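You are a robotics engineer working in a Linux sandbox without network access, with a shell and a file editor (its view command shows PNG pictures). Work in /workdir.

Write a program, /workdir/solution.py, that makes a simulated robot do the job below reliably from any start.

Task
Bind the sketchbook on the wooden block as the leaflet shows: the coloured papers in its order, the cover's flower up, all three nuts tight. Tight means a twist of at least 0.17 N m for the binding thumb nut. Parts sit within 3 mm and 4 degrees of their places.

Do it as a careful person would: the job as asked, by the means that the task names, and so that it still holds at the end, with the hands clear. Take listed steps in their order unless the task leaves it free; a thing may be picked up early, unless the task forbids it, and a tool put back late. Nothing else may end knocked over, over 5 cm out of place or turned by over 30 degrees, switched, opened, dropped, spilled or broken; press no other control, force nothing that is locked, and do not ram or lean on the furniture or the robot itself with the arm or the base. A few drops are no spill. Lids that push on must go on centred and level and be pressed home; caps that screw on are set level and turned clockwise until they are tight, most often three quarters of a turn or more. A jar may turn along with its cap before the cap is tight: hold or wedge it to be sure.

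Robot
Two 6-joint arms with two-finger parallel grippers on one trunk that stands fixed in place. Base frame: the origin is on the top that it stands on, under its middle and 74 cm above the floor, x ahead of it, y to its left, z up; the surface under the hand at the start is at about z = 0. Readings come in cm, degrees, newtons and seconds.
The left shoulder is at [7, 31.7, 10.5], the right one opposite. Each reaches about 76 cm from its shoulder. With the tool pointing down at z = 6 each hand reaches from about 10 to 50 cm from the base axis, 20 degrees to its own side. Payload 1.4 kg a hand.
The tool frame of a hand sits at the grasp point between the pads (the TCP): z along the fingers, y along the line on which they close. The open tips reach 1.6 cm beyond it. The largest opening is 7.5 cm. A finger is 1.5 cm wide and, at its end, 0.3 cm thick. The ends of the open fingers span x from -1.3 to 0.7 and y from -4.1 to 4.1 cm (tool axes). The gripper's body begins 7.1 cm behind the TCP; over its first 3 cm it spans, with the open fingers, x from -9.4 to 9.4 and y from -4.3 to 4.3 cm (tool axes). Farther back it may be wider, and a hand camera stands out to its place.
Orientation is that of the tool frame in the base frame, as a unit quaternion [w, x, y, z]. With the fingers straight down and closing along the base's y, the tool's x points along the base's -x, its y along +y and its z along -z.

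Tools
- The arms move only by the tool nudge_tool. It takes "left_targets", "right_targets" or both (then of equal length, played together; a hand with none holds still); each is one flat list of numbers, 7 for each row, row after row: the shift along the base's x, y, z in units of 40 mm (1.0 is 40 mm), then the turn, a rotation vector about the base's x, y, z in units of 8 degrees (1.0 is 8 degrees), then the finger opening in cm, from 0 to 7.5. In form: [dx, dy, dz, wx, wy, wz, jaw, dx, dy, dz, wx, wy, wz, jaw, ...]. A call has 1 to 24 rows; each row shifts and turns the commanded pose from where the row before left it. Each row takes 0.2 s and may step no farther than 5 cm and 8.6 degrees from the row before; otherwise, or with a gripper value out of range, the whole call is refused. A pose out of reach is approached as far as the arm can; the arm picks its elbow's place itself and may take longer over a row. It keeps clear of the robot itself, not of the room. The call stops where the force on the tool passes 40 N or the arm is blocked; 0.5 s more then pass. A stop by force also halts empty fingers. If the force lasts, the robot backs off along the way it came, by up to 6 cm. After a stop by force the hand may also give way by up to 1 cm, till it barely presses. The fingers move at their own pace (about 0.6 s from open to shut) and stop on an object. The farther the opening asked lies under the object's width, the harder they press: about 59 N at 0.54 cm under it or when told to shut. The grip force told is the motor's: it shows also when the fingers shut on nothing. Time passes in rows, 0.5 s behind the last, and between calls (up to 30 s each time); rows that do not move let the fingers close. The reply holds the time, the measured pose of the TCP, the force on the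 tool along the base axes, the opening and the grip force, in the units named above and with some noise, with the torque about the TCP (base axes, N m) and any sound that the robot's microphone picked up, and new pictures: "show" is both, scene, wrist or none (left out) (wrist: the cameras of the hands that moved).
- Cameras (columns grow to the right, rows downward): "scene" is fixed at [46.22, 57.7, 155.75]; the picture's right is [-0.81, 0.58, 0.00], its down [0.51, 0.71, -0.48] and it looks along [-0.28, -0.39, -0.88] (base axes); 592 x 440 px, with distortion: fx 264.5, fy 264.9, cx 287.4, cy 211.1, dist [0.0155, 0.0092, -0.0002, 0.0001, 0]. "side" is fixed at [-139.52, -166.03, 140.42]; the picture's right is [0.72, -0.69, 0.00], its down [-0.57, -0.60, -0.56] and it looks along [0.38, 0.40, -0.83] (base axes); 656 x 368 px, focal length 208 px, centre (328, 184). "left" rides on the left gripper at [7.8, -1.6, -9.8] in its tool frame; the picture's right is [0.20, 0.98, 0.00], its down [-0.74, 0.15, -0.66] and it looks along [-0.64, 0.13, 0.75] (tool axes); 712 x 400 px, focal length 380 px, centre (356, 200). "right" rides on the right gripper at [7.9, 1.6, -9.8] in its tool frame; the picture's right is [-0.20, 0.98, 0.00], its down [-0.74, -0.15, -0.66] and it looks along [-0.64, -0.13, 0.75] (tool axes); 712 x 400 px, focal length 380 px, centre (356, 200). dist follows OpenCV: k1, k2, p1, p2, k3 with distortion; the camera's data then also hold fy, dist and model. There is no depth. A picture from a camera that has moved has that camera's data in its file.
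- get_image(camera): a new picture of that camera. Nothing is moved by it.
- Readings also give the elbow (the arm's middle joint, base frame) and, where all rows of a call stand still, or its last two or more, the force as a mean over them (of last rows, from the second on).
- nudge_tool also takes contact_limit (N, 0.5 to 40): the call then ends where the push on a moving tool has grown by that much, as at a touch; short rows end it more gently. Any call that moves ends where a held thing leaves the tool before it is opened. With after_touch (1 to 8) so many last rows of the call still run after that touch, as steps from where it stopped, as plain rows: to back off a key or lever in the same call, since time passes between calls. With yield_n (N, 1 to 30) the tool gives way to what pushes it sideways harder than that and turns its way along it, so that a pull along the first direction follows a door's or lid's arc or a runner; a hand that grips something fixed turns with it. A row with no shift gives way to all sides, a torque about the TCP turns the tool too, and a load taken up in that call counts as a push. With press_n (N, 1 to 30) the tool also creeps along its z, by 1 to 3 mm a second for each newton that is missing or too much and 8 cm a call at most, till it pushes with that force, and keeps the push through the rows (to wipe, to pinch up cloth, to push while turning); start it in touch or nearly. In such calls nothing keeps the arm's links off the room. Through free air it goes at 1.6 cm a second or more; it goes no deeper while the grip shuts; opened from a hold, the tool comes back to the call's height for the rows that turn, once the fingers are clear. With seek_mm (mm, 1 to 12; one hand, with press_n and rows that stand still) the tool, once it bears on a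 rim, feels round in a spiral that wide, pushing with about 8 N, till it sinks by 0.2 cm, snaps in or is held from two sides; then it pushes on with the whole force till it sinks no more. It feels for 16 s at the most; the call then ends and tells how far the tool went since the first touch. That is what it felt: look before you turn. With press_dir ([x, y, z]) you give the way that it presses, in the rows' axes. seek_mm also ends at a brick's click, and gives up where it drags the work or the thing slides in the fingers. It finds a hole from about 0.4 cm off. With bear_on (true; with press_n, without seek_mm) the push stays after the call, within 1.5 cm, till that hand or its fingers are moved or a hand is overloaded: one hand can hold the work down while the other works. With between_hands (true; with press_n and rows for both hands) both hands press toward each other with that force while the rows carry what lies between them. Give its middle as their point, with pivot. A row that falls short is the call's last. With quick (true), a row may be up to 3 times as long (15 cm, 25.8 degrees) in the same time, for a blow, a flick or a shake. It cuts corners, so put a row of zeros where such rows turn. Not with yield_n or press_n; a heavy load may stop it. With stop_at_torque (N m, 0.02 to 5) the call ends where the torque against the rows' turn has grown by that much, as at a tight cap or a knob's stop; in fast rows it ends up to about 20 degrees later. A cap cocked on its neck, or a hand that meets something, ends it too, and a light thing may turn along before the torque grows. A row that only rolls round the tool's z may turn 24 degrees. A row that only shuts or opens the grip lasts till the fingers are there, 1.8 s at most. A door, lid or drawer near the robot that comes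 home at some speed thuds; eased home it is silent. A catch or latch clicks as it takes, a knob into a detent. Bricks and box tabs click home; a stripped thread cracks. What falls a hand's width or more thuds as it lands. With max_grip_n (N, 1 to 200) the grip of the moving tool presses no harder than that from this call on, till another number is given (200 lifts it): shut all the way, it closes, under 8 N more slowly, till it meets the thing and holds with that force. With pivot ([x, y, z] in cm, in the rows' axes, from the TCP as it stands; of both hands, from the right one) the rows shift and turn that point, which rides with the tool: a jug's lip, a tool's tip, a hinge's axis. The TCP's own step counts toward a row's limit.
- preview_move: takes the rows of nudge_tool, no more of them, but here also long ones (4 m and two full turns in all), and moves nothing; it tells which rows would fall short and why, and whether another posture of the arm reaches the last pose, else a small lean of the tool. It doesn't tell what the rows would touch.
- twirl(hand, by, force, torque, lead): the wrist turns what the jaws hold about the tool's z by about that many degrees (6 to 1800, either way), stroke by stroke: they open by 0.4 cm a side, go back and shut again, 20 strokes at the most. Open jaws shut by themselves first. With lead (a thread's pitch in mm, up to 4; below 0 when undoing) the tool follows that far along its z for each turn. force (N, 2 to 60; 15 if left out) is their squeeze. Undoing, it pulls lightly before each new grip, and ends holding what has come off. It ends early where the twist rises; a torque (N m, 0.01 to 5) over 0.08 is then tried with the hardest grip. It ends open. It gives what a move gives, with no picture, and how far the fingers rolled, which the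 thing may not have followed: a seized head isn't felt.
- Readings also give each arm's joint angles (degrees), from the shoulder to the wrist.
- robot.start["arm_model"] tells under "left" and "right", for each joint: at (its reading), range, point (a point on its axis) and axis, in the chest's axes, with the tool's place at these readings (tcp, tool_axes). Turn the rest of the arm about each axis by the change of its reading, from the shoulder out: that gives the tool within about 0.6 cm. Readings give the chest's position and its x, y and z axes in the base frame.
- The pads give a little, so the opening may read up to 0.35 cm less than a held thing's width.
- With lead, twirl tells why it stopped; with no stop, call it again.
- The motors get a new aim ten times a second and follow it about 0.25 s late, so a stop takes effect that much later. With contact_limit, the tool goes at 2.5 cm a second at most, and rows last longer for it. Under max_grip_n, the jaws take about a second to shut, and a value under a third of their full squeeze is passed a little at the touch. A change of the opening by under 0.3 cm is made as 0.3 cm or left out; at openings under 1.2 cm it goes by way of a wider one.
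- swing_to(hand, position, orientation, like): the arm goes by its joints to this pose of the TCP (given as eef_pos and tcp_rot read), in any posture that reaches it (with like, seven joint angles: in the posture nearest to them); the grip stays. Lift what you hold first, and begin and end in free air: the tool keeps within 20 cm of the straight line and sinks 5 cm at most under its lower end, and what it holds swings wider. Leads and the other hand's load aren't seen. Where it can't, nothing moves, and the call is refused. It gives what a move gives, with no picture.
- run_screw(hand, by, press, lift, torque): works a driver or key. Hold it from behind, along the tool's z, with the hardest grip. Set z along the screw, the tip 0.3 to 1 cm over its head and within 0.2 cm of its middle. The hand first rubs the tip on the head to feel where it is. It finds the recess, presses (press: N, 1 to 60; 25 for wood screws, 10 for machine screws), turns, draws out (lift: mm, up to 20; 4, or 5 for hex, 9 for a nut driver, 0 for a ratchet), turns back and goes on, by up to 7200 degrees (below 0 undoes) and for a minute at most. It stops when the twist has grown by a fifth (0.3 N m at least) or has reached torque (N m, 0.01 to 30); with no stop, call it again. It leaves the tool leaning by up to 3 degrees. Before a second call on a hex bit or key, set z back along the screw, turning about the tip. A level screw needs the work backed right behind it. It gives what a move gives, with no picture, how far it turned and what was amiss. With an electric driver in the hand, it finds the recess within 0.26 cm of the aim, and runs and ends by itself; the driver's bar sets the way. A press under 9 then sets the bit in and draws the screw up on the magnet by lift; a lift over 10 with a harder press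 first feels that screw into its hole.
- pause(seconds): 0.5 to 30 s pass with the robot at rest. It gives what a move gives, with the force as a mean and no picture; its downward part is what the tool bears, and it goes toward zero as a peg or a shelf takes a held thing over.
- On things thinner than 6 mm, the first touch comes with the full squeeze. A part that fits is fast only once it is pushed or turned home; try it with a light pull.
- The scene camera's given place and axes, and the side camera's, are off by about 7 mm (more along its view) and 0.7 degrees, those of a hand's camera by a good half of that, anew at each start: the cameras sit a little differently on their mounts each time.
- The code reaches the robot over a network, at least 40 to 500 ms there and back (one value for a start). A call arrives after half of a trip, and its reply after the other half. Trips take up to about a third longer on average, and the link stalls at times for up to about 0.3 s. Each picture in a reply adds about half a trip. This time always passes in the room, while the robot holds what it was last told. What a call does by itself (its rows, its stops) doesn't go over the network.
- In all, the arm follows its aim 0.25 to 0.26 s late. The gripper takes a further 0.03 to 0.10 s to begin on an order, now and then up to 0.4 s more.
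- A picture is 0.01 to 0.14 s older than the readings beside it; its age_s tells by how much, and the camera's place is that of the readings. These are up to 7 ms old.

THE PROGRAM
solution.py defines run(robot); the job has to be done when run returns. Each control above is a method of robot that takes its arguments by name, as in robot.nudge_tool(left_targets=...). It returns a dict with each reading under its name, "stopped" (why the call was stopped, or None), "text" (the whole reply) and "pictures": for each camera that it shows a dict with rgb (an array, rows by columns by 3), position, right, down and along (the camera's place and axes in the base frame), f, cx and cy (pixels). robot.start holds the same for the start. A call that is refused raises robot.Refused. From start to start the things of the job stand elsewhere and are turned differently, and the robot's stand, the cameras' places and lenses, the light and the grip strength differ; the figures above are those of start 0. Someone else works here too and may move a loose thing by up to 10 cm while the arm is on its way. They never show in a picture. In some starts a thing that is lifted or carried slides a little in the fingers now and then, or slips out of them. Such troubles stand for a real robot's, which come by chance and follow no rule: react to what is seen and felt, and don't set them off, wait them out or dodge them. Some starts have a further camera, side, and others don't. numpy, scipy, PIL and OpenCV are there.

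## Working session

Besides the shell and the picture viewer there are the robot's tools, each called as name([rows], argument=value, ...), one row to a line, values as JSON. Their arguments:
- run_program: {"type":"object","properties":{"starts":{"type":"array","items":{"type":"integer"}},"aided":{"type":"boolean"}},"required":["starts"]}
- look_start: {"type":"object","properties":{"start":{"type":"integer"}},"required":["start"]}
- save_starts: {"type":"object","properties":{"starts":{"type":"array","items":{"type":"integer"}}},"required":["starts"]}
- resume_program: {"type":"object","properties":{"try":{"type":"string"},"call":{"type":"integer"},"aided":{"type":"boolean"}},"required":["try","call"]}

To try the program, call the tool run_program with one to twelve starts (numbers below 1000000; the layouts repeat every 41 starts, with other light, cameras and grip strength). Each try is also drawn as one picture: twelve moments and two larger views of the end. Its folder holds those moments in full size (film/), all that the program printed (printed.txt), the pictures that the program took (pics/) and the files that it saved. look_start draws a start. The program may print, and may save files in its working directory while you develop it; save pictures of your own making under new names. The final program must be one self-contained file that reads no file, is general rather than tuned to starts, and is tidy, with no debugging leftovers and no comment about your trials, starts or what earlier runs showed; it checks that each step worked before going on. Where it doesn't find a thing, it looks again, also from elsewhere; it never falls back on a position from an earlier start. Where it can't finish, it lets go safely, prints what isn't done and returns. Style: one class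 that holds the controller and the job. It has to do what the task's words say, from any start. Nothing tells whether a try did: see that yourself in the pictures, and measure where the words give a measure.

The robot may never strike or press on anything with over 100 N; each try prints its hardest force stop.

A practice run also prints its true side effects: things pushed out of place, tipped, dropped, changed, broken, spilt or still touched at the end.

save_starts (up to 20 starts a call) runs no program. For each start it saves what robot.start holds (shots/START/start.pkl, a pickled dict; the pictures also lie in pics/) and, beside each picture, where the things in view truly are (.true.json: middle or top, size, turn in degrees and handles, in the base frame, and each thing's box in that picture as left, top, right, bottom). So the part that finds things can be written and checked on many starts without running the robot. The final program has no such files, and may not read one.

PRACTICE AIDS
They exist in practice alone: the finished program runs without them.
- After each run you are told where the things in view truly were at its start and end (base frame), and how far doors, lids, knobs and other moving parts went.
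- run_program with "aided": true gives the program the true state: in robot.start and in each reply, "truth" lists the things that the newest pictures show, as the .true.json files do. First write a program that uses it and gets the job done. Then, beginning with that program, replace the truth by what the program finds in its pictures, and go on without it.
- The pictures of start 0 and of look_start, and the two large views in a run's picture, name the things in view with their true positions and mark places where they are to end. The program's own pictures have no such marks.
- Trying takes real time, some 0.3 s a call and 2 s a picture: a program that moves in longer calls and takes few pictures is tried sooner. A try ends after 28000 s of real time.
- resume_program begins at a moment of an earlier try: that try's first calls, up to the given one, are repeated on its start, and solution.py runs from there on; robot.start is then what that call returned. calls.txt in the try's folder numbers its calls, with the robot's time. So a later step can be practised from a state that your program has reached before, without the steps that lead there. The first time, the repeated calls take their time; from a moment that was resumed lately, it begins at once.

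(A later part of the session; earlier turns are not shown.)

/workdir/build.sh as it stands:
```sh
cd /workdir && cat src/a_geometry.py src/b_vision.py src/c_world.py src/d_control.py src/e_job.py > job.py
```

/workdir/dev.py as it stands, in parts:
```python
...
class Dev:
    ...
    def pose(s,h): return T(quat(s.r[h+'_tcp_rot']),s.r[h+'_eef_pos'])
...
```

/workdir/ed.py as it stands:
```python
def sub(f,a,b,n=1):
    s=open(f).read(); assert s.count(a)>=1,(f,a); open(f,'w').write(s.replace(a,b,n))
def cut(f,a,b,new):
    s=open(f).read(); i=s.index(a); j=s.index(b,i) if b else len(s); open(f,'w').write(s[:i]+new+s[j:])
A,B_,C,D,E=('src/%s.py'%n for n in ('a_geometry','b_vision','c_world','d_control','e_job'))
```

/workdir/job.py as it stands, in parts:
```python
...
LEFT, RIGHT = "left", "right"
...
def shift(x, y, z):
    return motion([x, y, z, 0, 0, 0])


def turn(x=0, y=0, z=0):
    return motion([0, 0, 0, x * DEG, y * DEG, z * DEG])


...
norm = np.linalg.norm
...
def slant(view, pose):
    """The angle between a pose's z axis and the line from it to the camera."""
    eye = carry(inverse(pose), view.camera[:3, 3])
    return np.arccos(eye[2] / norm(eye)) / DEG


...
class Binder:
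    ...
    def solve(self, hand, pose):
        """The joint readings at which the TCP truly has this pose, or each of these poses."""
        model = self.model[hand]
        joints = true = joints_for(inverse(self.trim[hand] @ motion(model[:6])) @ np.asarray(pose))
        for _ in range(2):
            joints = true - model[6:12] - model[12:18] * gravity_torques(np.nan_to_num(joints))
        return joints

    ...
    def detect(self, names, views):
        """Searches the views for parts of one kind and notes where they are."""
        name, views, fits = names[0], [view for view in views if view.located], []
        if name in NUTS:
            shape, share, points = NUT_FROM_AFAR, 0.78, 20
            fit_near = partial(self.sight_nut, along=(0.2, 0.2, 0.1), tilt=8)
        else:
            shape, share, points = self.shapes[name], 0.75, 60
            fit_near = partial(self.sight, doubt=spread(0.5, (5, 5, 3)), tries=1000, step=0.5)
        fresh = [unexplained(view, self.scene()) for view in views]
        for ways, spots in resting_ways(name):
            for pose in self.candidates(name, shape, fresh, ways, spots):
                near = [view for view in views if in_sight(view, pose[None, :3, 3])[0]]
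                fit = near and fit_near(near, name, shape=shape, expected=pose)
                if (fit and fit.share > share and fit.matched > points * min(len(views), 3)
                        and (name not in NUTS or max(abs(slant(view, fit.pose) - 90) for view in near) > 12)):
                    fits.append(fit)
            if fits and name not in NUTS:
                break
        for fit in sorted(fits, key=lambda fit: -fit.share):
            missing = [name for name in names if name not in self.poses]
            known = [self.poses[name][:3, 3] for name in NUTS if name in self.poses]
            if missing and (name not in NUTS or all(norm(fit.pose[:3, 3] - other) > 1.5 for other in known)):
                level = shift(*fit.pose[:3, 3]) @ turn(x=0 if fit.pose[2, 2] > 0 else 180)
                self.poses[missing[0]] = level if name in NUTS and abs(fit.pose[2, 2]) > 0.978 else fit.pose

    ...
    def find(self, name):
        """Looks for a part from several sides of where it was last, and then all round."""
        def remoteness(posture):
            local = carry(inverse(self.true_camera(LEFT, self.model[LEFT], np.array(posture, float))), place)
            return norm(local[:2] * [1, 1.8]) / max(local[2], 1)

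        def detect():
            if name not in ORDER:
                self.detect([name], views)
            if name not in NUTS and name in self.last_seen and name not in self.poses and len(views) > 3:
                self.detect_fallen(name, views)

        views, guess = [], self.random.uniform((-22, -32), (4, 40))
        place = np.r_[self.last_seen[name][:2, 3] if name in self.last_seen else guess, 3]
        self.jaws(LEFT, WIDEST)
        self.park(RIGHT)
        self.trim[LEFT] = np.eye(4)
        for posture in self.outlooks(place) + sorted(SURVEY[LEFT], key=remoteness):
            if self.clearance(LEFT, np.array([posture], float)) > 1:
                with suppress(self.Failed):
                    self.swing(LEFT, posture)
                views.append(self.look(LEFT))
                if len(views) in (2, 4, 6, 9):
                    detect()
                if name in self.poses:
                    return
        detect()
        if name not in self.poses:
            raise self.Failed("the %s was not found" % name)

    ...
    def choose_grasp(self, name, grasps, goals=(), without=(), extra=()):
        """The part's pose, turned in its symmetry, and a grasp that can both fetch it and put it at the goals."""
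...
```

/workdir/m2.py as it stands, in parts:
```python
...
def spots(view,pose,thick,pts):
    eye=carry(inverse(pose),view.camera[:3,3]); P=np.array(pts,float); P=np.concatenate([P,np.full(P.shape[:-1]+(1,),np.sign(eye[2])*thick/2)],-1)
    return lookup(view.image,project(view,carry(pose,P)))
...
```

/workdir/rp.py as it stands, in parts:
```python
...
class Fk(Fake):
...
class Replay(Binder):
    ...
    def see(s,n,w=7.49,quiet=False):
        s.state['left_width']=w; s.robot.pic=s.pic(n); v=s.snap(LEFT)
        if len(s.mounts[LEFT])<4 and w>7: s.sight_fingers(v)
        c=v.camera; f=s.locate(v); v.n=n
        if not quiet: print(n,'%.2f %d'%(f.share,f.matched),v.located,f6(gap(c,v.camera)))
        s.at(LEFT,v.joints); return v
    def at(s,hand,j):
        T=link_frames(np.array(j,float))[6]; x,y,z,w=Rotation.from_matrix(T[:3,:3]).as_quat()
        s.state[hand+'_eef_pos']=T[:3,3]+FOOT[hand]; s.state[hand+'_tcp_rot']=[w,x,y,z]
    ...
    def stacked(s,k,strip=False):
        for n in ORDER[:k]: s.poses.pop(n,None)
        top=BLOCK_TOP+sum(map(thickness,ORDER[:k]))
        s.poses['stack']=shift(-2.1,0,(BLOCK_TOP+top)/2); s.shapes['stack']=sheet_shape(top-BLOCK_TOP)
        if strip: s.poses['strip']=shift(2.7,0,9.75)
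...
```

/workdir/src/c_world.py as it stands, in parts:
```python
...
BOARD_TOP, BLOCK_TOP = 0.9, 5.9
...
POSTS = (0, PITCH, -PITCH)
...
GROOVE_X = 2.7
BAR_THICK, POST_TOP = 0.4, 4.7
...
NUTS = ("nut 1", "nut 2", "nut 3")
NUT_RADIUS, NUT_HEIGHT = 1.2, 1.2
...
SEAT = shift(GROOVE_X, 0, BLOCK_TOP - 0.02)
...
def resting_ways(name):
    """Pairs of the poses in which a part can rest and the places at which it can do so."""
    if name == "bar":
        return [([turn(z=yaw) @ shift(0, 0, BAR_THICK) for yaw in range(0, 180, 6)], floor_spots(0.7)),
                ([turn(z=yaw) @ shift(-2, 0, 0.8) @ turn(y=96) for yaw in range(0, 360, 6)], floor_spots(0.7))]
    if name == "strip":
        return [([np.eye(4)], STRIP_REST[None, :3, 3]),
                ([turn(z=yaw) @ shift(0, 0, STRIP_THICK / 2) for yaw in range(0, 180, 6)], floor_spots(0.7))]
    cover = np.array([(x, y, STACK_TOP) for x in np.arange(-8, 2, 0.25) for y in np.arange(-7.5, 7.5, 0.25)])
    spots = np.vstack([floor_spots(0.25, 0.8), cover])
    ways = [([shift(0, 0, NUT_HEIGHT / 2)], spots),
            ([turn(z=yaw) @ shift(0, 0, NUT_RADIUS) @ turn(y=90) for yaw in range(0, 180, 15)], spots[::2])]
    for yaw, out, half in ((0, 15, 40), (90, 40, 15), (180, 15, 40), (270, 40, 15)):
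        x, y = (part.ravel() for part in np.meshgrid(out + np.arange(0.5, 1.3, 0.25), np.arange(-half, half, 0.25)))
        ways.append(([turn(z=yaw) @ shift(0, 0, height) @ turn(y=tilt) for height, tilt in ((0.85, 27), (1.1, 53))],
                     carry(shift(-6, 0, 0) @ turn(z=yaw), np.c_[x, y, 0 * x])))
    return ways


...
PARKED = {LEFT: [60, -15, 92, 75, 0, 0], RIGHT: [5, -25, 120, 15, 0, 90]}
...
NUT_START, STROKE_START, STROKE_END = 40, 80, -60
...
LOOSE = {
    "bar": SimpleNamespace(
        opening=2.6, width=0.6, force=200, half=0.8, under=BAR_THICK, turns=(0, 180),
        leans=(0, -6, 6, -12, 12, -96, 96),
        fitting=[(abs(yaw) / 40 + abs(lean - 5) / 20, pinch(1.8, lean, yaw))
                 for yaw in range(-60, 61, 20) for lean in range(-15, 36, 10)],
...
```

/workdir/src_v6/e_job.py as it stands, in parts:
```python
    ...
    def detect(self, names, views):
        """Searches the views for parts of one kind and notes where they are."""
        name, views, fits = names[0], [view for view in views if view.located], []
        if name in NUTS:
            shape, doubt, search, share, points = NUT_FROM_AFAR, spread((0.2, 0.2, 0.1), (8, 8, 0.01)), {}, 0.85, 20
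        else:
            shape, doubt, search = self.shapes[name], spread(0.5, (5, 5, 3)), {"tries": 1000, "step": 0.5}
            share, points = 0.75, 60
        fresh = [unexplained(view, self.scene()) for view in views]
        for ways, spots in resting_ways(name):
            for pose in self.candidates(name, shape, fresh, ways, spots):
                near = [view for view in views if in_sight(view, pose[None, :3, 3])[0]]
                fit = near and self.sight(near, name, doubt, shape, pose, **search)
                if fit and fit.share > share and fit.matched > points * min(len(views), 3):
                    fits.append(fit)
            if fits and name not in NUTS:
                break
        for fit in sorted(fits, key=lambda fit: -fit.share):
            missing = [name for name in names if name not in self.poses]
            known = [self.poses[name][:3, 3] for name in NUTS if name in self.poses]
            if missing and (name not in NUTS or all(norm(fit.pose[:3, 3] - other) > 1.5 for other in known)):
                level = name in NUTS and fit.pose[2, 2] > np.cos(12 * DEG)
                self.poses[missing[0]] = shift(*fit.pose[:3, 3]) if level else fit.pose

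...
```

```bash
cd /workdir && for r in 022_start101 028_start102 025_start115; do echo $r; grep " detect \|SHOVE\|TROUBLE" runs/$r/dev.log | cut -c1-330 | head -12; done
cat > q13.py <<'E'
from rp import *
class R(Replay):
    def sight_nut(s,views,name,*a,**k):
        f=super().sight_nut(views,name,*a,**k); s.F.append((f,len(views),max(abs(slant(v,f.pose)-90) for v in views))); return f
def show(s):
    out=[]; seen=[]
    for f,k,sl in sorted(s.F,key=lambda f:-f[0].share):
        if f.share>.66 and f.matched>20*min(k,3) and all(norm(f.pose[:3,3]-p)>1.5 for p in seen):
            seen.append(f.pose[:3,3]); out.append('%.2f/%d/%dv(%.1f %.1f %.1f t%.0f s%.0f)'%(f.share,f.matched,k,*f.pose[:3,3],np.degrees(np.arccos(f.pose[2,2])),sl))
    s.F=[]; return ' '.join(out[:5])
def setup(run):
    s=R(Fk({'left_width':7.49,'right_width':1})); s.run=run; s.F=[]
    s.at(RIGHT,[0,25,73,82,0,0]); s.opening[RIGHT]=7.5
    ns=sorted(int(os.path.basename(p).split('_')[0]) for p in glob.glob('runs/%s/pics/*_left.png'%run))
    V=[s.see(n,quiet=True) for n in [k for k in ns if k][:12]]
    s.detect(['bar'],V); s.detect(NUTS,V); print(run,'survey',[n in s.poses for n in NUTS],show(s),flush=True)
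    s.model[RIGHT][:2]=s.model[LEFT][:2]-[0,60]; s.at(RIGHT,PARKED[RIGHT]); s.opening[RIGHT]=1
    return s,ns
def late(s):
    s.poses['bar']=SEAT; s.stacked(8,True)
    for n,y in zip(NUTS[:2],POSTS): s.poses[n]=shift(2.7,y,10.5)
    s.poses.pop('nut 3',None)
if __name__=='__main__':
    run=sys.argv[1]; s,ns=setup(run); late(s)
    for grp in sys.argv[2:]:
        a,b=map(int,grp.split('-')); V=[]
        for n in [k for k in ns if a<=k<=b]:
            V.append(s.see(n,quiet=True))
            if len(V) in (2,4,6,9) or n==b:
                s.poses.pop('nut 3',None); s.detect(['nut 3'],V); print(n,len(V),s.poses['nut 3'][:3,3] if 'nut 3' in s.poses else None,show(s),flush=True)
E
(python3 q13.py 040_start156 954-957 971-998 1002-1025 > o156.txt 2>&1 &  python3 q13.py 040_start160 987-1011 1015-1045 > o160.txt 2>&1; wait); cat o156.txt o160.txt
```

```text
022_start101
 25 detect 12 12s [('bar', '[-13.34 17.11 1.32 | 0.05 0.29 20.06]')]  truth [-13.3  17.1   3.5] y110 t0
 25 detect 12 4s [('nut 1', '[-11.74 32.27 1.59 | 0.00 0.00 0.00]'), ('nut 2', '[10.20 19.31 1.10 | -0.87 33.24 0.21]'), ('nut 3', '[-13.53 -16.19 1.49 | 0.00 0.00 0.00]')]  truth [-11.7  32.3   1.5] y-85 t0
589 detect 2 1s [('nut 2', None)]  truth [ 2.7 -0.1 10.5] y-92 t0
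592 detect 3 1s [('nut 2', None)] 
596 detect 5 2s [('nut 2', None)] 
605 detect 9 3s [('nut 2', '[-22.31 -12.11 0.80 | 0.00 0.00 0.00]')] 
028_start102
 25 detect 12 12s [('bar', '[-15.24 24.11 1.34 | 0.28 0.14 26.35]')]  truth [-15.2  24.1   3.5] y-64 t0
 25 detect 12 4s [('nut 1', '[-24.70 -5.05 0.59 | 0.00 0.00 0.00]'), ('nut 2', '[-22.00 21.18 0.78 | -35.08 1.25 176.35]'), ('nut 3', '[7.89 6.21 1.52 | 0.00 0.00 0.00]')] 
542 TROUBLE the nut 1 slipped out of the left hand
549 detect 2 1s [('nut 1', '[-16.01 -9.20 1.45 | 0.00 0.00 0.00]')]  truth [-22.   21.2   0.8] y-91 t22 [-15.9  -9.1   1.5] y-36 t0 [-16.9   9.    1.5] y56 t0
559 TROUBLE the nut 1 slipped out of the left hand
567 detect 2 1s [('nut 1', None)]  truth [-22.   21.2   0.8] y-91 t22 [-16.2  -9.2   1.5] y-35 t0 [-16.9   9.    1.5] y56 t0
570 detect 3 1s [('nut 1', '[-16.31 -9.26 1.42 | 0.00 0.00 0.00]')]  truth [-16.2  -9.2   1.5] y-35 t0 [-16.9   9.    1.5] y56 t0
583 TROUBLE the nut 1 slipped out of the left hand
591 detect 2 1s [('nut 1', '[-15.34 -8.34 1.45 | 0.00 0.00 0.00]')]  truth [-22.   21.2   0.8] y-91 t22 [-15.2  -8.3   1.5] y-5 t0 [-16.9   9.    1.5] y56 t0
025_start115
 25 detect 12 11s [('bar', '[-20.34 30.73 1.37 | 0.41 -0.20 74.65]')]  truth [-20.3  30.7   3.5] y-16 t0
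 25 detect 12 4s [('nut 1', '[-21.76 -7.29 1.04 | 67.76 13.17 -161.61]'), ('nut 2', None), ('nut 3', None)] 
 52 TROUBLE the bar slipped out of the left hand
 58 detect 2 3s [('bar', '[-20.22 30.76 1.37 | 0.17 -0.17 74.27]')]  truth [-20.2  30.7   3.5] y-16 t0
633 detect 2 1s [('nut 2', '[10.22 26.74 0.60 | 0.00 0.00 0.00]')]  truth [10.2 26.7  0.6] y61 t0
666 TROUBLE the left arm was stopped: stopped in row 5 (left hand): the held thing left the tool; the commanded pose is now the measured one
667 TROUBLE the nut 2 slipped out of the left hand
673 detect 2 1s [('nut 2', '[-16.77 15.28 1.45 | 0.00 0.00 0.00]')]  truth [-16.8  15.2   1.5] y62 t0
780 detect 2 1s [('nut 3', None)] 
782 detect 3 1s [('nut 3', None)] 
788 detect 5 2s [('nut 3', None)]  truth [ 2.8  5.1 10.5] y-6 t0 [ 2.8 -0.1 10.5] y-49 t0
796 detect 9 2s [('nut 3', None)] 
040_start156 survey [True, True, False] 0.93/165/3v(-20.9 -31.1 1.5 t4 s73) 0.91/137/2v(-21.7 -7.3 1.1 t45 s24)
957 2 None 0.83/34/1v(7.6 -22.6 2.1 t85 s14) 0.77/53/1v(2.5 -22.1 2.0 t99 s14) 0.73/52/1v(-1.7 -21.9 2.0 t90 s0) 0.67/37/1v(-5.5 -8.2 1.6 t16 s32)
973 2 None 0.79/78/1v(9.1 -1.5 2.1 t84 s1) 0.74/71/2v(4.2 -21.9 2.0 t111 s30)
977 4 None 
981 6 None 0.96/53/1v(9.8 26.3 0.8 t34 s1) 0.84/27/1v(8.6 25.0 1.6 t1 s27) 0.68/23/1v(-3.4 1.7 10.2 t9 s26)
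989 9 None 0.96/53/1v(9.8 26.3 0.8 t34 s1) 0.84/27/1v(8.6 25.0 1.6 t1 s27) 0.68/195/3v(-3.8 -2.7 10.6 t89 s22) 0.67/192/3v(-3.8 -0.7 10.6 t88 s21)
998 13 [10.21 26.79  0.57] 0.95/186/4v(10.2 26.8 0.6 t3 s57)
1004 2 None 
1009 4 None 0.85/51/1v(-4.0 -3.8 10.8 t79 s1)
1013 6 None 0.85/51/1v(-4.0 -3.8 10.8 t79 s1)
1020 9 None 0.94/31/1v(10.0 26.6 0.6 t4 s28) 0.87/27/1v(8.5 25.0 1.6 t2 s26) 0.72/133/2v(-3.7 -0.8 10.7 t89 s23) 0.67/125/2v(-3.8 -2.7 10.7 t90 s23)
1025 11 [10.18 26.75  0.59] 0.94/75/2v(10.2 26.7 0.6 t2 s29) 0.75/86/2v(8.8 26.0 1.4 t171 s26)
040_start160 survey [True, True, False] 0.93/166/3v(-26.6 0.2 0.6 t3 s72) 0.91/262/5v(-12.9 2.6 1.5 t5 s76)
989 2 None 0.80/79/1v(-3.7 -1.0 10.7 t91 s1) 0.72/71/1v(-3.4 2.1 10.7 t101 s0) 0.70/69/1v(-3.4 -3.1 10.8 t89 s1)
993 4 None 0.80/79/1v(-3.7 -1.0 10.7 t91 s1) 0.79/60/1v(10.3 28.3 0.8 t150 s1) 0.71/70/1v(-15.6 -9.9 2.1 t95 s1) 0.70/69/1v(-3.4 -3.1 10.8 t89 s1)
998 6 [10.01 28.07  0.58] 0.86/73/2v(10.0 28.1 0.6 t27 s36)
1005 9 [10.02 27.99  0.67] 0.91/157/3v(10.0 28.0 0.7 t31 s30)
1011 12 [10.01 27.98  0.7 ] 0.84/216/4v(10.0 28.0 0.7 t30 s31)
1017 2 None 
1022 4 [ 9.96 27.93  0.82] 0.95/105/2v(10.0 27.9 0.8 t31 s30) 0.70/69/1v(-4.0 -2.0 10.7 t77 s0)
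1027 6 [ 9.94 27.93  0.84] 0.95/152/3v(9.9 27.9 0.8 t31 s33)
1033 9 [ 9.91 27.89  0.94] 0.85/218/4v(9.9 27.9 0.9 t30 s33)
1045 14 [ 9.99 27.95  0.71] 0.84/220/5v(10.0 27.9 0.7 t19 s44)
```

```bash
cd /workdir && python3 - <<'E'
from ed import *
sub(E,"""                if (fit and fit.share > share and fit.matched > points * min(len(views), 3)
                        and (name not in NUTS or max(abs(slant(view, fit.pose) - 90) for view in near) > 12)):
                    fits.append(fit)
""","""                if fit and fit.share > share and fit.matched > points * min(len(views), 3):
                    # Seen edge on, a nut is easily confused with the corners of other things.
                    facing = max(abs(slant(view, fit.pose) - 90) for view in near)
                    if name not in NUTS or facing > (12 if len(near) > 1 else 22):
                        fits.append(fit)
""")
sub(E,"self.random.uniform((-22, -32), (4, 40))","self.random.uniform((-22, -32), (9, 40))")
E
sh build.sh
cat > q14.py <<'E'
from q13 import *
on_tip=shift(GROOVE_X,0,BLOCK_TOP+POST_TOP+NUT_HEIGHT/2)@turn(z=NUT_START); ng=[on_tip@shift(0,0,2),on_tip@turn(z=STROKE_END-NUT_START)]
for run in sys.argv[1:]:
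    t=time.time(); s,ns=setup(run); s.at(LEFT,PARKED[LEFT]); s.trim[LEFT]=np.eye(4); s.poses['bar']=SEAT; s.stacked(8,True); out=[]
    for n in NUTS:
        if n in s.poses:
            c=s.choose_grasp(n,LOOSE[n].fitting,ng)
            out.append('fit' if c and c[0][2,2]>.96 else 'move' if s.choose_grasp(n,LOOSE[n].moving) else 'NONE%s'%s.poses[n][:3,3].round(1))
    print('   layout',int(run.split('start')[1])%41,out,'%.0fs'%(time.time()-t),flush=True)
E
A="030_start124 030_start125 030_start126 030_start127 031_start128 031_start129 031_start130 031_start131 031_start132 031_start133 031_start134 031_start135 031_start136 030_start96 031_start138"
B="031_start139 031_start140 035_start141 035_start142 035_start143 035_start144 035_start145 035_start146 028_start106 035_start148 035_start149 035_start150 035_start151 035_start152"
(OMP_NUM_THREADS=1 timeout 500 python3 q14.py $A > oa.txt 2>&1 & OMP_NUM_THREADS=1 timeout 500 python3 q14.py $B > ob.txt 2>&1; wait); cat oa.txt ob.txt | cut -c1-250
```

```text
030_start124 survey [True, True, True] 1.00/302/6v(-14.9 16.6 1.6 t3 s88) 0.99/225/4v(-16.4 -5.7 1.5 t3 s67) 0.98/174/3v(-19.7 -26.8 1.5 t4 s73)
   layout 1 ['fit', 'fit', 'fit'] 24s
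030_start125 survey [True, True, True] 0.98/175/3v(-20.8 -5.0 1.5 t3 s63) 0.98/289/5v(-11.2 -13.0 1.5 t3 s81) 0.95/226/4v(-14.2 -0.2 1.5 t4 s66) 0.86/69/5v(10.0 25.1 1.2 t112 s31) 0.79/171/5v(12.2 27.1 1.2 t97 s27)
   layout 2 ['fit', 'fit', 'fit'] 24s
030_start126 survey [True, True, True] 1.00/295/5v(-11.1 -7.3 1.5 t3 s74) 0.98/190/4v(-17.6 -10.0 1.5 t3 s67) 0.97/243/5v(-15.2 -4.0 1.5 t2 s76)
   layout 3 ['fit', 'fit', 'fit'] 24s
030_start127 survey [True, True, True] 1.00/156/3v(-15.7 -8.3 1.5 t3 s64) 0.98/176/3v(-10.4 35.5 1.5 t4 s66) 0.98/328/6v(-11.3 7.7 1.5 t2 s81)
   layout 4 ['fit', 'fit', 'fit'] 24s
031_start128 survey [True, True, True] 0.98/175/3v(-20.4 -31.9 1.5 t3 s70) 0.97/199/4v(-18.0 -6.4 1.5 t3 s61) 0.95/321/7v(2.7 13.5 1.5 t3 s75) 0.85/84/1v(12.0 -28.5 1.2 t83 s0) 0.83/82/1v(10.1 -27.0 1.1 t113 s2)
   layout 5 ['fit', 'fit', 'fit'] 22s
031_start129 survey [True, True, True] 0.96/224/4v(-21.9 5.4 0.8 t30 s58) 0.96/170/3v(-19.8 -30.6 1.5 t3 s74) 0.94/87/5v(-1.9 36.1 1.6 t4 s58)
   layout 6 ['move', 'fit', 'fit'] 22s
031_start130 survey [True, True, True] 0.98/271/5v(-11.4 -14.4 1.5 t2 s82) 0.98/210/4v(-15.2 -1.7 1.5 t2 s65) 0.95/231/5v(-25.1 8.6 0.6 t2 s80)
   layout 7 ['fit', 'fit', 'fit'] 22s
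031_start131 survey [True, True, True] 0.97/380/7v(-6.8 14.0 1.5 t3 s83) 0.93/316/6v(-8.8 6.3 1.5 t3 s88) 0.79/254/4v(-21.7 -15.2 1.0 t49 s24)
   layout 8 ['fit', 'move', 'move'] 27s
031_start132 survey [True, True, True] 0.96/398/7v(-10.4 11.0 1.5 t4 s80) 0.96/197/4v(-21.8 7.8 1.0 t49 s40) 0.94/276/5v(-20.6 25.4 1.5 t3 s75)
   layout 9 ['fit', 'move', 'fit'] 21s
031_start133 survey [True, True, True] 0.97/114/2v(-20.4 -7.1 1.5 t3 s65) 0.97/199/4v(-15.2 -8.5 1.5 t3 s77) 0.95/278/5v(-14.2 24.3 1.6 t5 s70)
   layout 10 ['fit', 'fit', 'fit'] 20s
031_start134 survey [True, True, True] 0.98/231/4v(-10.6 -21.3 1.5 t2 s85) 0.98/274/5v(-19.4 1.7 1.5 t4 s71) 0.96/223/4v(-13.8 5.2 1.5 t4 s71)
   layout 11 ['fit', 'fit', 'fit'] 21s
031_start135 survey [True, True, True] 0.95/273/5v(-21.8 15.4 1.1 t55 s39) 0.93/162/3v(-25.7 3.6 0.5 t1 s76) 0.92/344/7v(3.1 13.1 1.5 t5 s70) 0.86/192/5v(12.9 28.5 1.2 t97 s27) 0.68/172/5v(14.8 28.6 1.2 t83 s25)
   layout 12 ['move', 'fit', 'fit'] 21s
031_start136 survey [True, True, True] 0.97/228/4v(-18.2 28.7 1.5 t3 s82) 0.96/103/2v(-25.5 8.2 0.6 t2 s70) 0.96/161/3v(-11.2 -27.7 1.5 t7 s86)
   layout 13 ['fit', 'fit', 'fit'] 20s
030_start96 survey [True, True, True] 0.96/311/6v(-13.7 8.0 1.5 t3 s83) 0.95/210/4v(-22.1 -4.6 0.9 t34 s40) 0.93/148/3v(-22.2 10.8 0.8 t5 s69)
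   layout 14 ['fit', 'NONE[-22.1  -4.6   0.9]', 'fit'] 30s
031_start138 survey [True, True, True] 0.97/156/3v(-17.2 -1.8 1.5 t1 s67) 0.97/332/6v(-9.7 -4.3 1.5 t2 s82) 0.92/263/5v(-13.2 5.1 1.5 t3 s72)
   layout 15 ['fit', 'move', 'fit'] 25s
031_start139 survey [True, True, True] 0.99/339/6v(-15.3 15.4 1.6 t3 s88) 0.95/181/4v(-16.2 -4.0 1.5 t3 s70) 0.95/270/5v(-13.2 19.9 1.5 t5 s88)
   layout 16 ['fit', 'fit', 'fit'] 24s
031_start140 survey [True, True, True] 0.98/142/3v(-19.3 -4.6 1.5 t4 s67) 0.97/229/4v(-11.8 -4.9 1.5 t4 s67) 0.94/225/4v(-22.0 13.5 0.9 t23 s54)
   layout 17 ['fit', 'fit', 'move'] 23s
035_start141 survey [True, True, True] 1.00/294/5v(-11.6 5.2 1.5 t2 s82) 1.00/277/5v(-17.7 5.5 1.5 t2 s85) 0.97/287/5v(-9.3 0.2 1.5 t3 s72)
   layout 18 ['fit', 'fit', 'move'] 33s
035_start142 survey [True, True, True] 0.99/292/5v(-11.7 32.3 1.6 t5 s66) 0.98/173/3v(-13.5 -16.2 1.5 t2 s71) 0.91/163/3v(-22.4 -12.1 0.6 t1 s66)
   layout 19 ['fit', 'fit', 'fit'] 21s
035_start143 survey [True, True, True] 0.99/154/3v(-24.7 -5.0 0.6 t1 s61) 0.98/234/4v(-22.0 21.2 0.8 t25 s59) 0.97/204/6v(7.9 6.2 1.5 t5 s67)
   layout 20 ['move', 'move', 'NONE[7.9 6.2 1.5]'] 34s
035_start144 survey [True, True, True] 0.98/205/4v(-12.6 -2.1 1.5 t3 s79) 0.97/223/4v(-13.5 8.6 1.5 t4 s87) 0.96/109/2v(-25.7 -0.5 0.5 t2 s69)
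   layout 21 ['fit', 'fit', 'move'] 37s
035_start145 survey [True, True, False] 0.99/175/3v(-13.1 -3.5 1.5 t3 s78) 0.98/154/3v(-25.1 0.9 0.6 t2 s75)
   layout 22 ['fit', 'fit'] 21s
035_start146 survey [True, True, True] 1.00/270/5v(-15.9 0.6 1.5 t4 s82) 0.99/104/3v(-9.7 -35.9 1.5 t4 s84) 0.99/205/4v(-15.3 -6.7 1.5 t4 s64)
   layout 23 ['fit', 'fit', 'fit'] 20s
028_start106 survey [True, True, True] 0.95/269/5v(-3.7 13.6 1.5 t1 s81) 0.95/145/3v(-10.9 5.6 1.5 t5 s72) 0.87/174/3v(-21.7 8.5 1.1 t58 s33)
   layout 24 ['fit', 'fit', 'move'] 19s
035_start148 survey [True, True, True] 0.95/288/6v(-10.1 5.5 1.5 t3 s88) 0.92/141/3v(-14.2 1.0 1.5 t4 s70) 0.91/244/5v(-19.9 5.8 1.5 t5 s86)
   layout 25 ['move', 'fit', 'fit'] 21s
035_start149 survey [True, True, True] 0.99/276/5v(-15.9 21.7 1.5 t5 s82) 0.97/287/5v(-10.7 -9.1 1.5 t3 s77) 0.95/251/5v(-18.1 5.7 1.4 t5 s88)
   layout 26 ['fit', 'fit', 'fit'] 21s
035_start150 survey [True, True, True] 0.99/234/4v(-18.3 1.0 1.5 t3 s70) 0.98/291/5v(-15.5 -13.1 1.5 t3 s70) 0.96/208/4v(-10.1 -32.8 1.5 t3 s89)
   layout 27 ['fit', 'fit', 'fit'] 23s
035_start151 survey [True, True, True] 0.98/231/4v(-18.0 3.6 1.5 t1 s84) 0.93/216/4v(-20.1 26.3 1.5 t5 s86) 0.89/235/5v(-3.7 12.5 1.5 t5 s79)
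   layout 28 ['fit', 'fit', 'fit'] 20s
035_start152 survey [True, True, True] 0.97/168/3v(-27.9 4.6 0.5 t2 s74) 0.96/264/5v(-13.3 11.5 1.5 t2 s81) 0.93/365/8v(0.4 11.9 1.5 t3 s75)
   layout 29 ['move', 'fit', 'fit'] 22s
```

```bash
cd /workdir && python3 - <<'E'
from ed import *
sub(C,"""            ([turn(z=yaw) @ shift(0, 0, NUT_RADIUS) @ turn(y=90) for yaw in range(0, 180, 15)], spots[::2])]
""","""            ([turn(z=yaw) @ shift(0, 0, NUT_RADIUS) @ turn(y=90) for yaw in range(0, 180, 15)],
             spots[spots[:, 0] < 8][::2])]
""")
E
sh build.sh
cat > q15.py <<'E'
from q13 import *
on_tip=shift(GROOVE_X,0,BLOCK_TOP+POST_TOP+NUT_HEIGHT/2)@turn(z=NUT_START); ng=[on_tip@shift(0,0,2),on_tip@turn(z=STROKE_END-NUT_START)]
run=sys.argv[1]; s,ns=setup(run); s.at(LEFT,PARKED[LEFT]); s.trim[LEFT]=np.eye(4); late(s)
for P in [shift(10.2,26.7,.6), shift(9.9,27.9,.8)@turn(y=25), shift(9.93,27.93,.84)@turn(y=31), shift(10,28,.67)@turn(y=31), shift(10.01,28.07,.58)@turn(y=27),shift(6,35.4,1.5)]:
    s.poses['nut 3']=P; c=s.choose_grasp('nut 3',LOOSE['nut'].fitting,ng); m=s.choose_grasp('nut 3',LOOSE['nut'].moving)
    print(P[:3,3],'fit',bool(c),'move',bool(m), m and (m[0]@m[1])[:3,2], m and s.solve(LEFT,m[0]@m[1]).round())
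E
(OMP_NUM_THREADS=1 python3 - > oa.txt 2>&1 <<'E' &
import sys; sys.path.insert(0,'/workdir')
from q13 import *
for r in '030_start125 031_start135 031_start128 035_start145 030_start119 030_start115 028_start115'.split(): setup(r)
E
OMP_NUM_THREADS=1 python3 q15.py 040_start160 > ob.txt 2>&1; OMP_NUM_THREADS=1 python3 q13.py 040_start156 954-957 971-998 >> ob.txt 2>&1; wait); cat oa.txt ob.txt | cut -c1-250; sed -n 770,800p runs/030_start119/dev.log | cut -c1-260
```

```text
030_start125 survey [True, True, True] 0.98/175/3v(-20.8 -5.0 1.5 t3 s63) 0.98/289/5v(-11.2 -13.0 1.5 t3 s81) 0.95/226/4v(-14.2 -0.2 1.5 t4 s66) 0.86/69/5v(10.0 25.1 1.2 t112 s31)
031_start135 survey [True, True, True] 0.95/273/5v(-21.8 15.4 1.1 t55 s39) 0.93/162/3v(-25.7 3.6 0.5 t1 s76) 0.92/344/7v(3.1 13.1 1.5 t5 s70)
031_start128 survey [True, True, True] 0.98/175/3v(-20.4 -31.9 1.5 t3 s70) 0.97/199/4v(-18.0 -6.4 1.5 t3 s61) 0.95/321/7v(2.7 13.5 1.5 t3 s75) 0.83/82/1v(10.1 -27.0 1.1 t113 s2) 0.81/80/1v(10.2 -24.9 1.1 t113 s1)
035_start145 survey [True, True, False] 0.99/175/3v(-13.1 -3.5 1.5 t3 s78) 0.98/154/3v(-25.1 0.9 0.6 t2 s75)
030_start119 survey [True, True, False] 0.94/167/3v(-26.6 0.2 0.5 t3 s72) 0.94/273/5v(-12.8 2.6 1.5 t3 s74)
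030_start115 survey [True, True, False] 0.96/171/3v(-20.9 -31.1 1.5 t3 s72) 0.84/123/2v(-21.7 -7.3 1.0 t46 s24)
028_start115 survey [True, True, False] 0.96/171/3v(-20.9 -31.1 1.5 t4 s72) 0.83/126/2v(-21.8 -7.3 1.1 t50 s20)
040_start160 survey [True, True, False] 0.93/166/3v(-26.6 0.2 0.6 t3 s72) 0.91/262/5v(-12.9 2.6 1.5 t5 s76)
[10.2 26.7  0.6] fit False move True [ 0.57  0.   -0.82] [ 39.  45.  69.  37. -21.  35.]
[ 9.9 27.9  0.8] fit False move True [ 0.4   0.13 -0.91] [36. 54. 51. 51. -7. 28.]
[ 9.93 27.93  0.84] fit False move True [ 0.28  0.28 -0.92] [34. 57. 44. 56.  5.  7.]
[10.   28.    0.67] fit False move True [ 0.53  0.   -0.85] [ 39.  51.  59.  44. -20.  37.]
[10.01 28.07  0.58] fit False move True [ 0.36  0.13 -0.92] [35. 57. 44. 56. -6. 28.]
[ 6.  35.4  1.5] fit False move True [ 0.36  0.3  -0.88] [44. 55. 48. 48. -2.  6.]
040_start156 survey [True, True, False] 0.93/165/3v(-20.9 -31.1 1.5 t4 s73) 0.91/137/2v(-21.7 -7.3 1.1 t45 s24)
957 2 None 0.77/53/1v(2.5 -22.1 2.0 t99 s14) 0.73/52/1v(-1.7 -21.9 2.0 t90 s0) 0.68/67/1v(-5.5 -21.4 2.0 t90 s1) 0.67/37/1v(-5.5 -8.2 1.6 t16 s32)
973 2 None 0.74/71/2v(4.2 -21.9 2.0 t111 s30)
977 4 None 
981 6 None 0.96/53/1v(9.8 26.3 0.8 t34 s1) 0.84/27/1v(8.6 25.0 1.6 t1 s27) 0.68/23/1v(-3.4 1.7 10.2 t9 s26)
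989 9 None 0.96/53/1v(9.8 26.3 0.8 t34 s1) 0.84/27/1v(8.6 25.0 1.6 t1 s27)
998 13 [10.21 26.79  0.57] 0.95/186/4v(10.2 26.8 0.6 t3 s57)
746 locate left 0.80 609  [0.00 -0.02 -0.01 | 0.00 0.01 -0.17]
746  route left 0 vias to [ 90. -20. 110.  80. -35. -65.] 0.0s
748 locate left 0.97 190  [0.01 -0.02 0.05 | -0.12 -0.00 0.01]
748 detect 2 1s [('nut 3', '[9.93 27.95 0.85 | -3.05 28.65 0.73]')] 
749  jaws left 4.0 F[-0. -2. -1.] T[ 0.   -0.01  0.01] w4.00 g 0.0
749  route left 0 vias to [34. 48. 49. 59.  1. 18.] 0.1s
751  line left [ 7.46 26.27  7.35] err [0.02 0.00 -0.29 | 0.11 0.19 -0.22] F[-3. -2. -0.] T[-0.02  0.01 -0.03] w4.00 room 29
752 locate left 0.69 109  [0.08 0.02 -0.09 | -0.10 -0.10 0.04]
752 sight nut 3 0.68 50 at [9.88 27.90 0.86 | 2.14 28.65 20.27] d [-0.05 -0.04 0.01 | 0.18 -0.22 -0.09] truth [ 9.9 27.9  0.8] y-69 t24
755  line left [ 8.44 26.96  4.32] err [0.03 0.02 -0.04 | 0.26 -0.33 -0.06] F[4. 2. 0.] T[ 0.01  0.   -0.05] w4.00 room 35
756 locate left 0.69 117  [-0.02 -0.03 -0.05 | -0.03 -0.18 -0.19]
756 sight nut 3 0.58 42 at [9.96 27.97 0.80 | 2.14 28.89 20.27] d [0.08 0.07 -0.06 | -0.05 0.24 0.01] truth [ 9.9 27.9  0.8] y-69 t24
757  step left [-0.99 -0.69 2.75 | 0.00 0.00 0.00] went [-0.90 -0.49 2.75 | 0.12 -0.23 0.11] F[ 2.  2. -1.] T[ 0.04 -0.04  0.01] w4.00
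758  jaws left 7.5 F[3. 3. 0.] T[-0.01  0.    0.01] w7.50 g 0.1
758  route left 0 vias to [  42.   29.   47.   77.  -14. -107.] 0.1s
760 locate left 0.83 506  [0.02 -0.05 0.07 | 0.04 -0.08 -0.16]
760  route left 0 vias to [ 23.  11.  81.  59.  25. 107.] 0.1s
763 locate left 0.90 341  [-0.04 0.03 0.02 | 0.05 -0.02 0.09]
763 detect 2 1s [('nut 3', '[9.89 27.92 0.94 | -0.15 29.14 0.04]')]  truth [ 9.9 27.9  0.8] y-69 t24 [ 2.8  5.1 10.5] y126 t0
764  jaws left 4.0 F[ 0.  0. -0.] T[-0.01  0.01  0.03] w4.00 g 0.0
764  route left 0 vias to [36. 50. 44. 64. -5. 29.] 0.0s
766 locate left 0.83 114  [0.04 -0.01 -0.00 | 0.03 -0.23 -0.24]
766 sight nut 3 0.70 51 at [9.74 27.89 1.01 | 2.30 28.77 9.84] d [-0.15 -0.03 0.07 | -0.05 -0.32 0.03] truth [ 9.9 27.9  0.8] y-69 t24
767  line left [ 8.17 27.36  4.51] err [-0.14 -0.02 0.01 | 0.12 -0.03 0.09] F[-0.  0.  0.] T[ 0.    0.01 -0.03] w4.00 room 29
768 locate left 0.73 114  [-0.01 0.00 -0.03 | 0.08 0.04 0.22]
768 sight nut 3 0.65 47 at [9.82 27.89 0.97 | 2.38 28.69 9.82] d [0.08 0.01 -0.04 | 0.07 -0.07 -0.04] truth [ 9.9 27.9  0.8] y-69 t24
772  line left [ 9.02 27.65  2.42] err [-0.24 -0.15 0.11 | -0.28 -0.04 0.03] F[-3. -0. 17.] T[-0.4   0.13 -0.14] w4.00 room 32
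773   !! nudge_tool stopped in row 1 (left hand): the force on the tool passed its limit at 40 N (the readings are from after the stop); the commanded pose is now the measured one []
773 TROUBLE the left arm was stopped: stopped in row 1 (left hand): the force on the tool passed its limit at 40 N (the readings are from after the stop); the commanded pose is now the measured one
774  jaws left 4.279999999999999 F[3. 2. 4.] T[0.01 0.03 0.  ] w4.28 g 0.1
775  step left [0.00 0.00 3.50 | 0.00 0.00 0.00] went [0.09 0.00 3.50 | 0.35 -0.22 0.06] F[-0. -0. -0.] T[-0.01  0.   -0.04] w4.28
```

```bash
cd /workdir && cp -r src src_v13 && cp job.py solution.py && python3 -c "import ast;ast.parse(open('solution.py').read());print('ok')" && awk 'length>120' solution.py | wc -l
```

```text
ok
0
```

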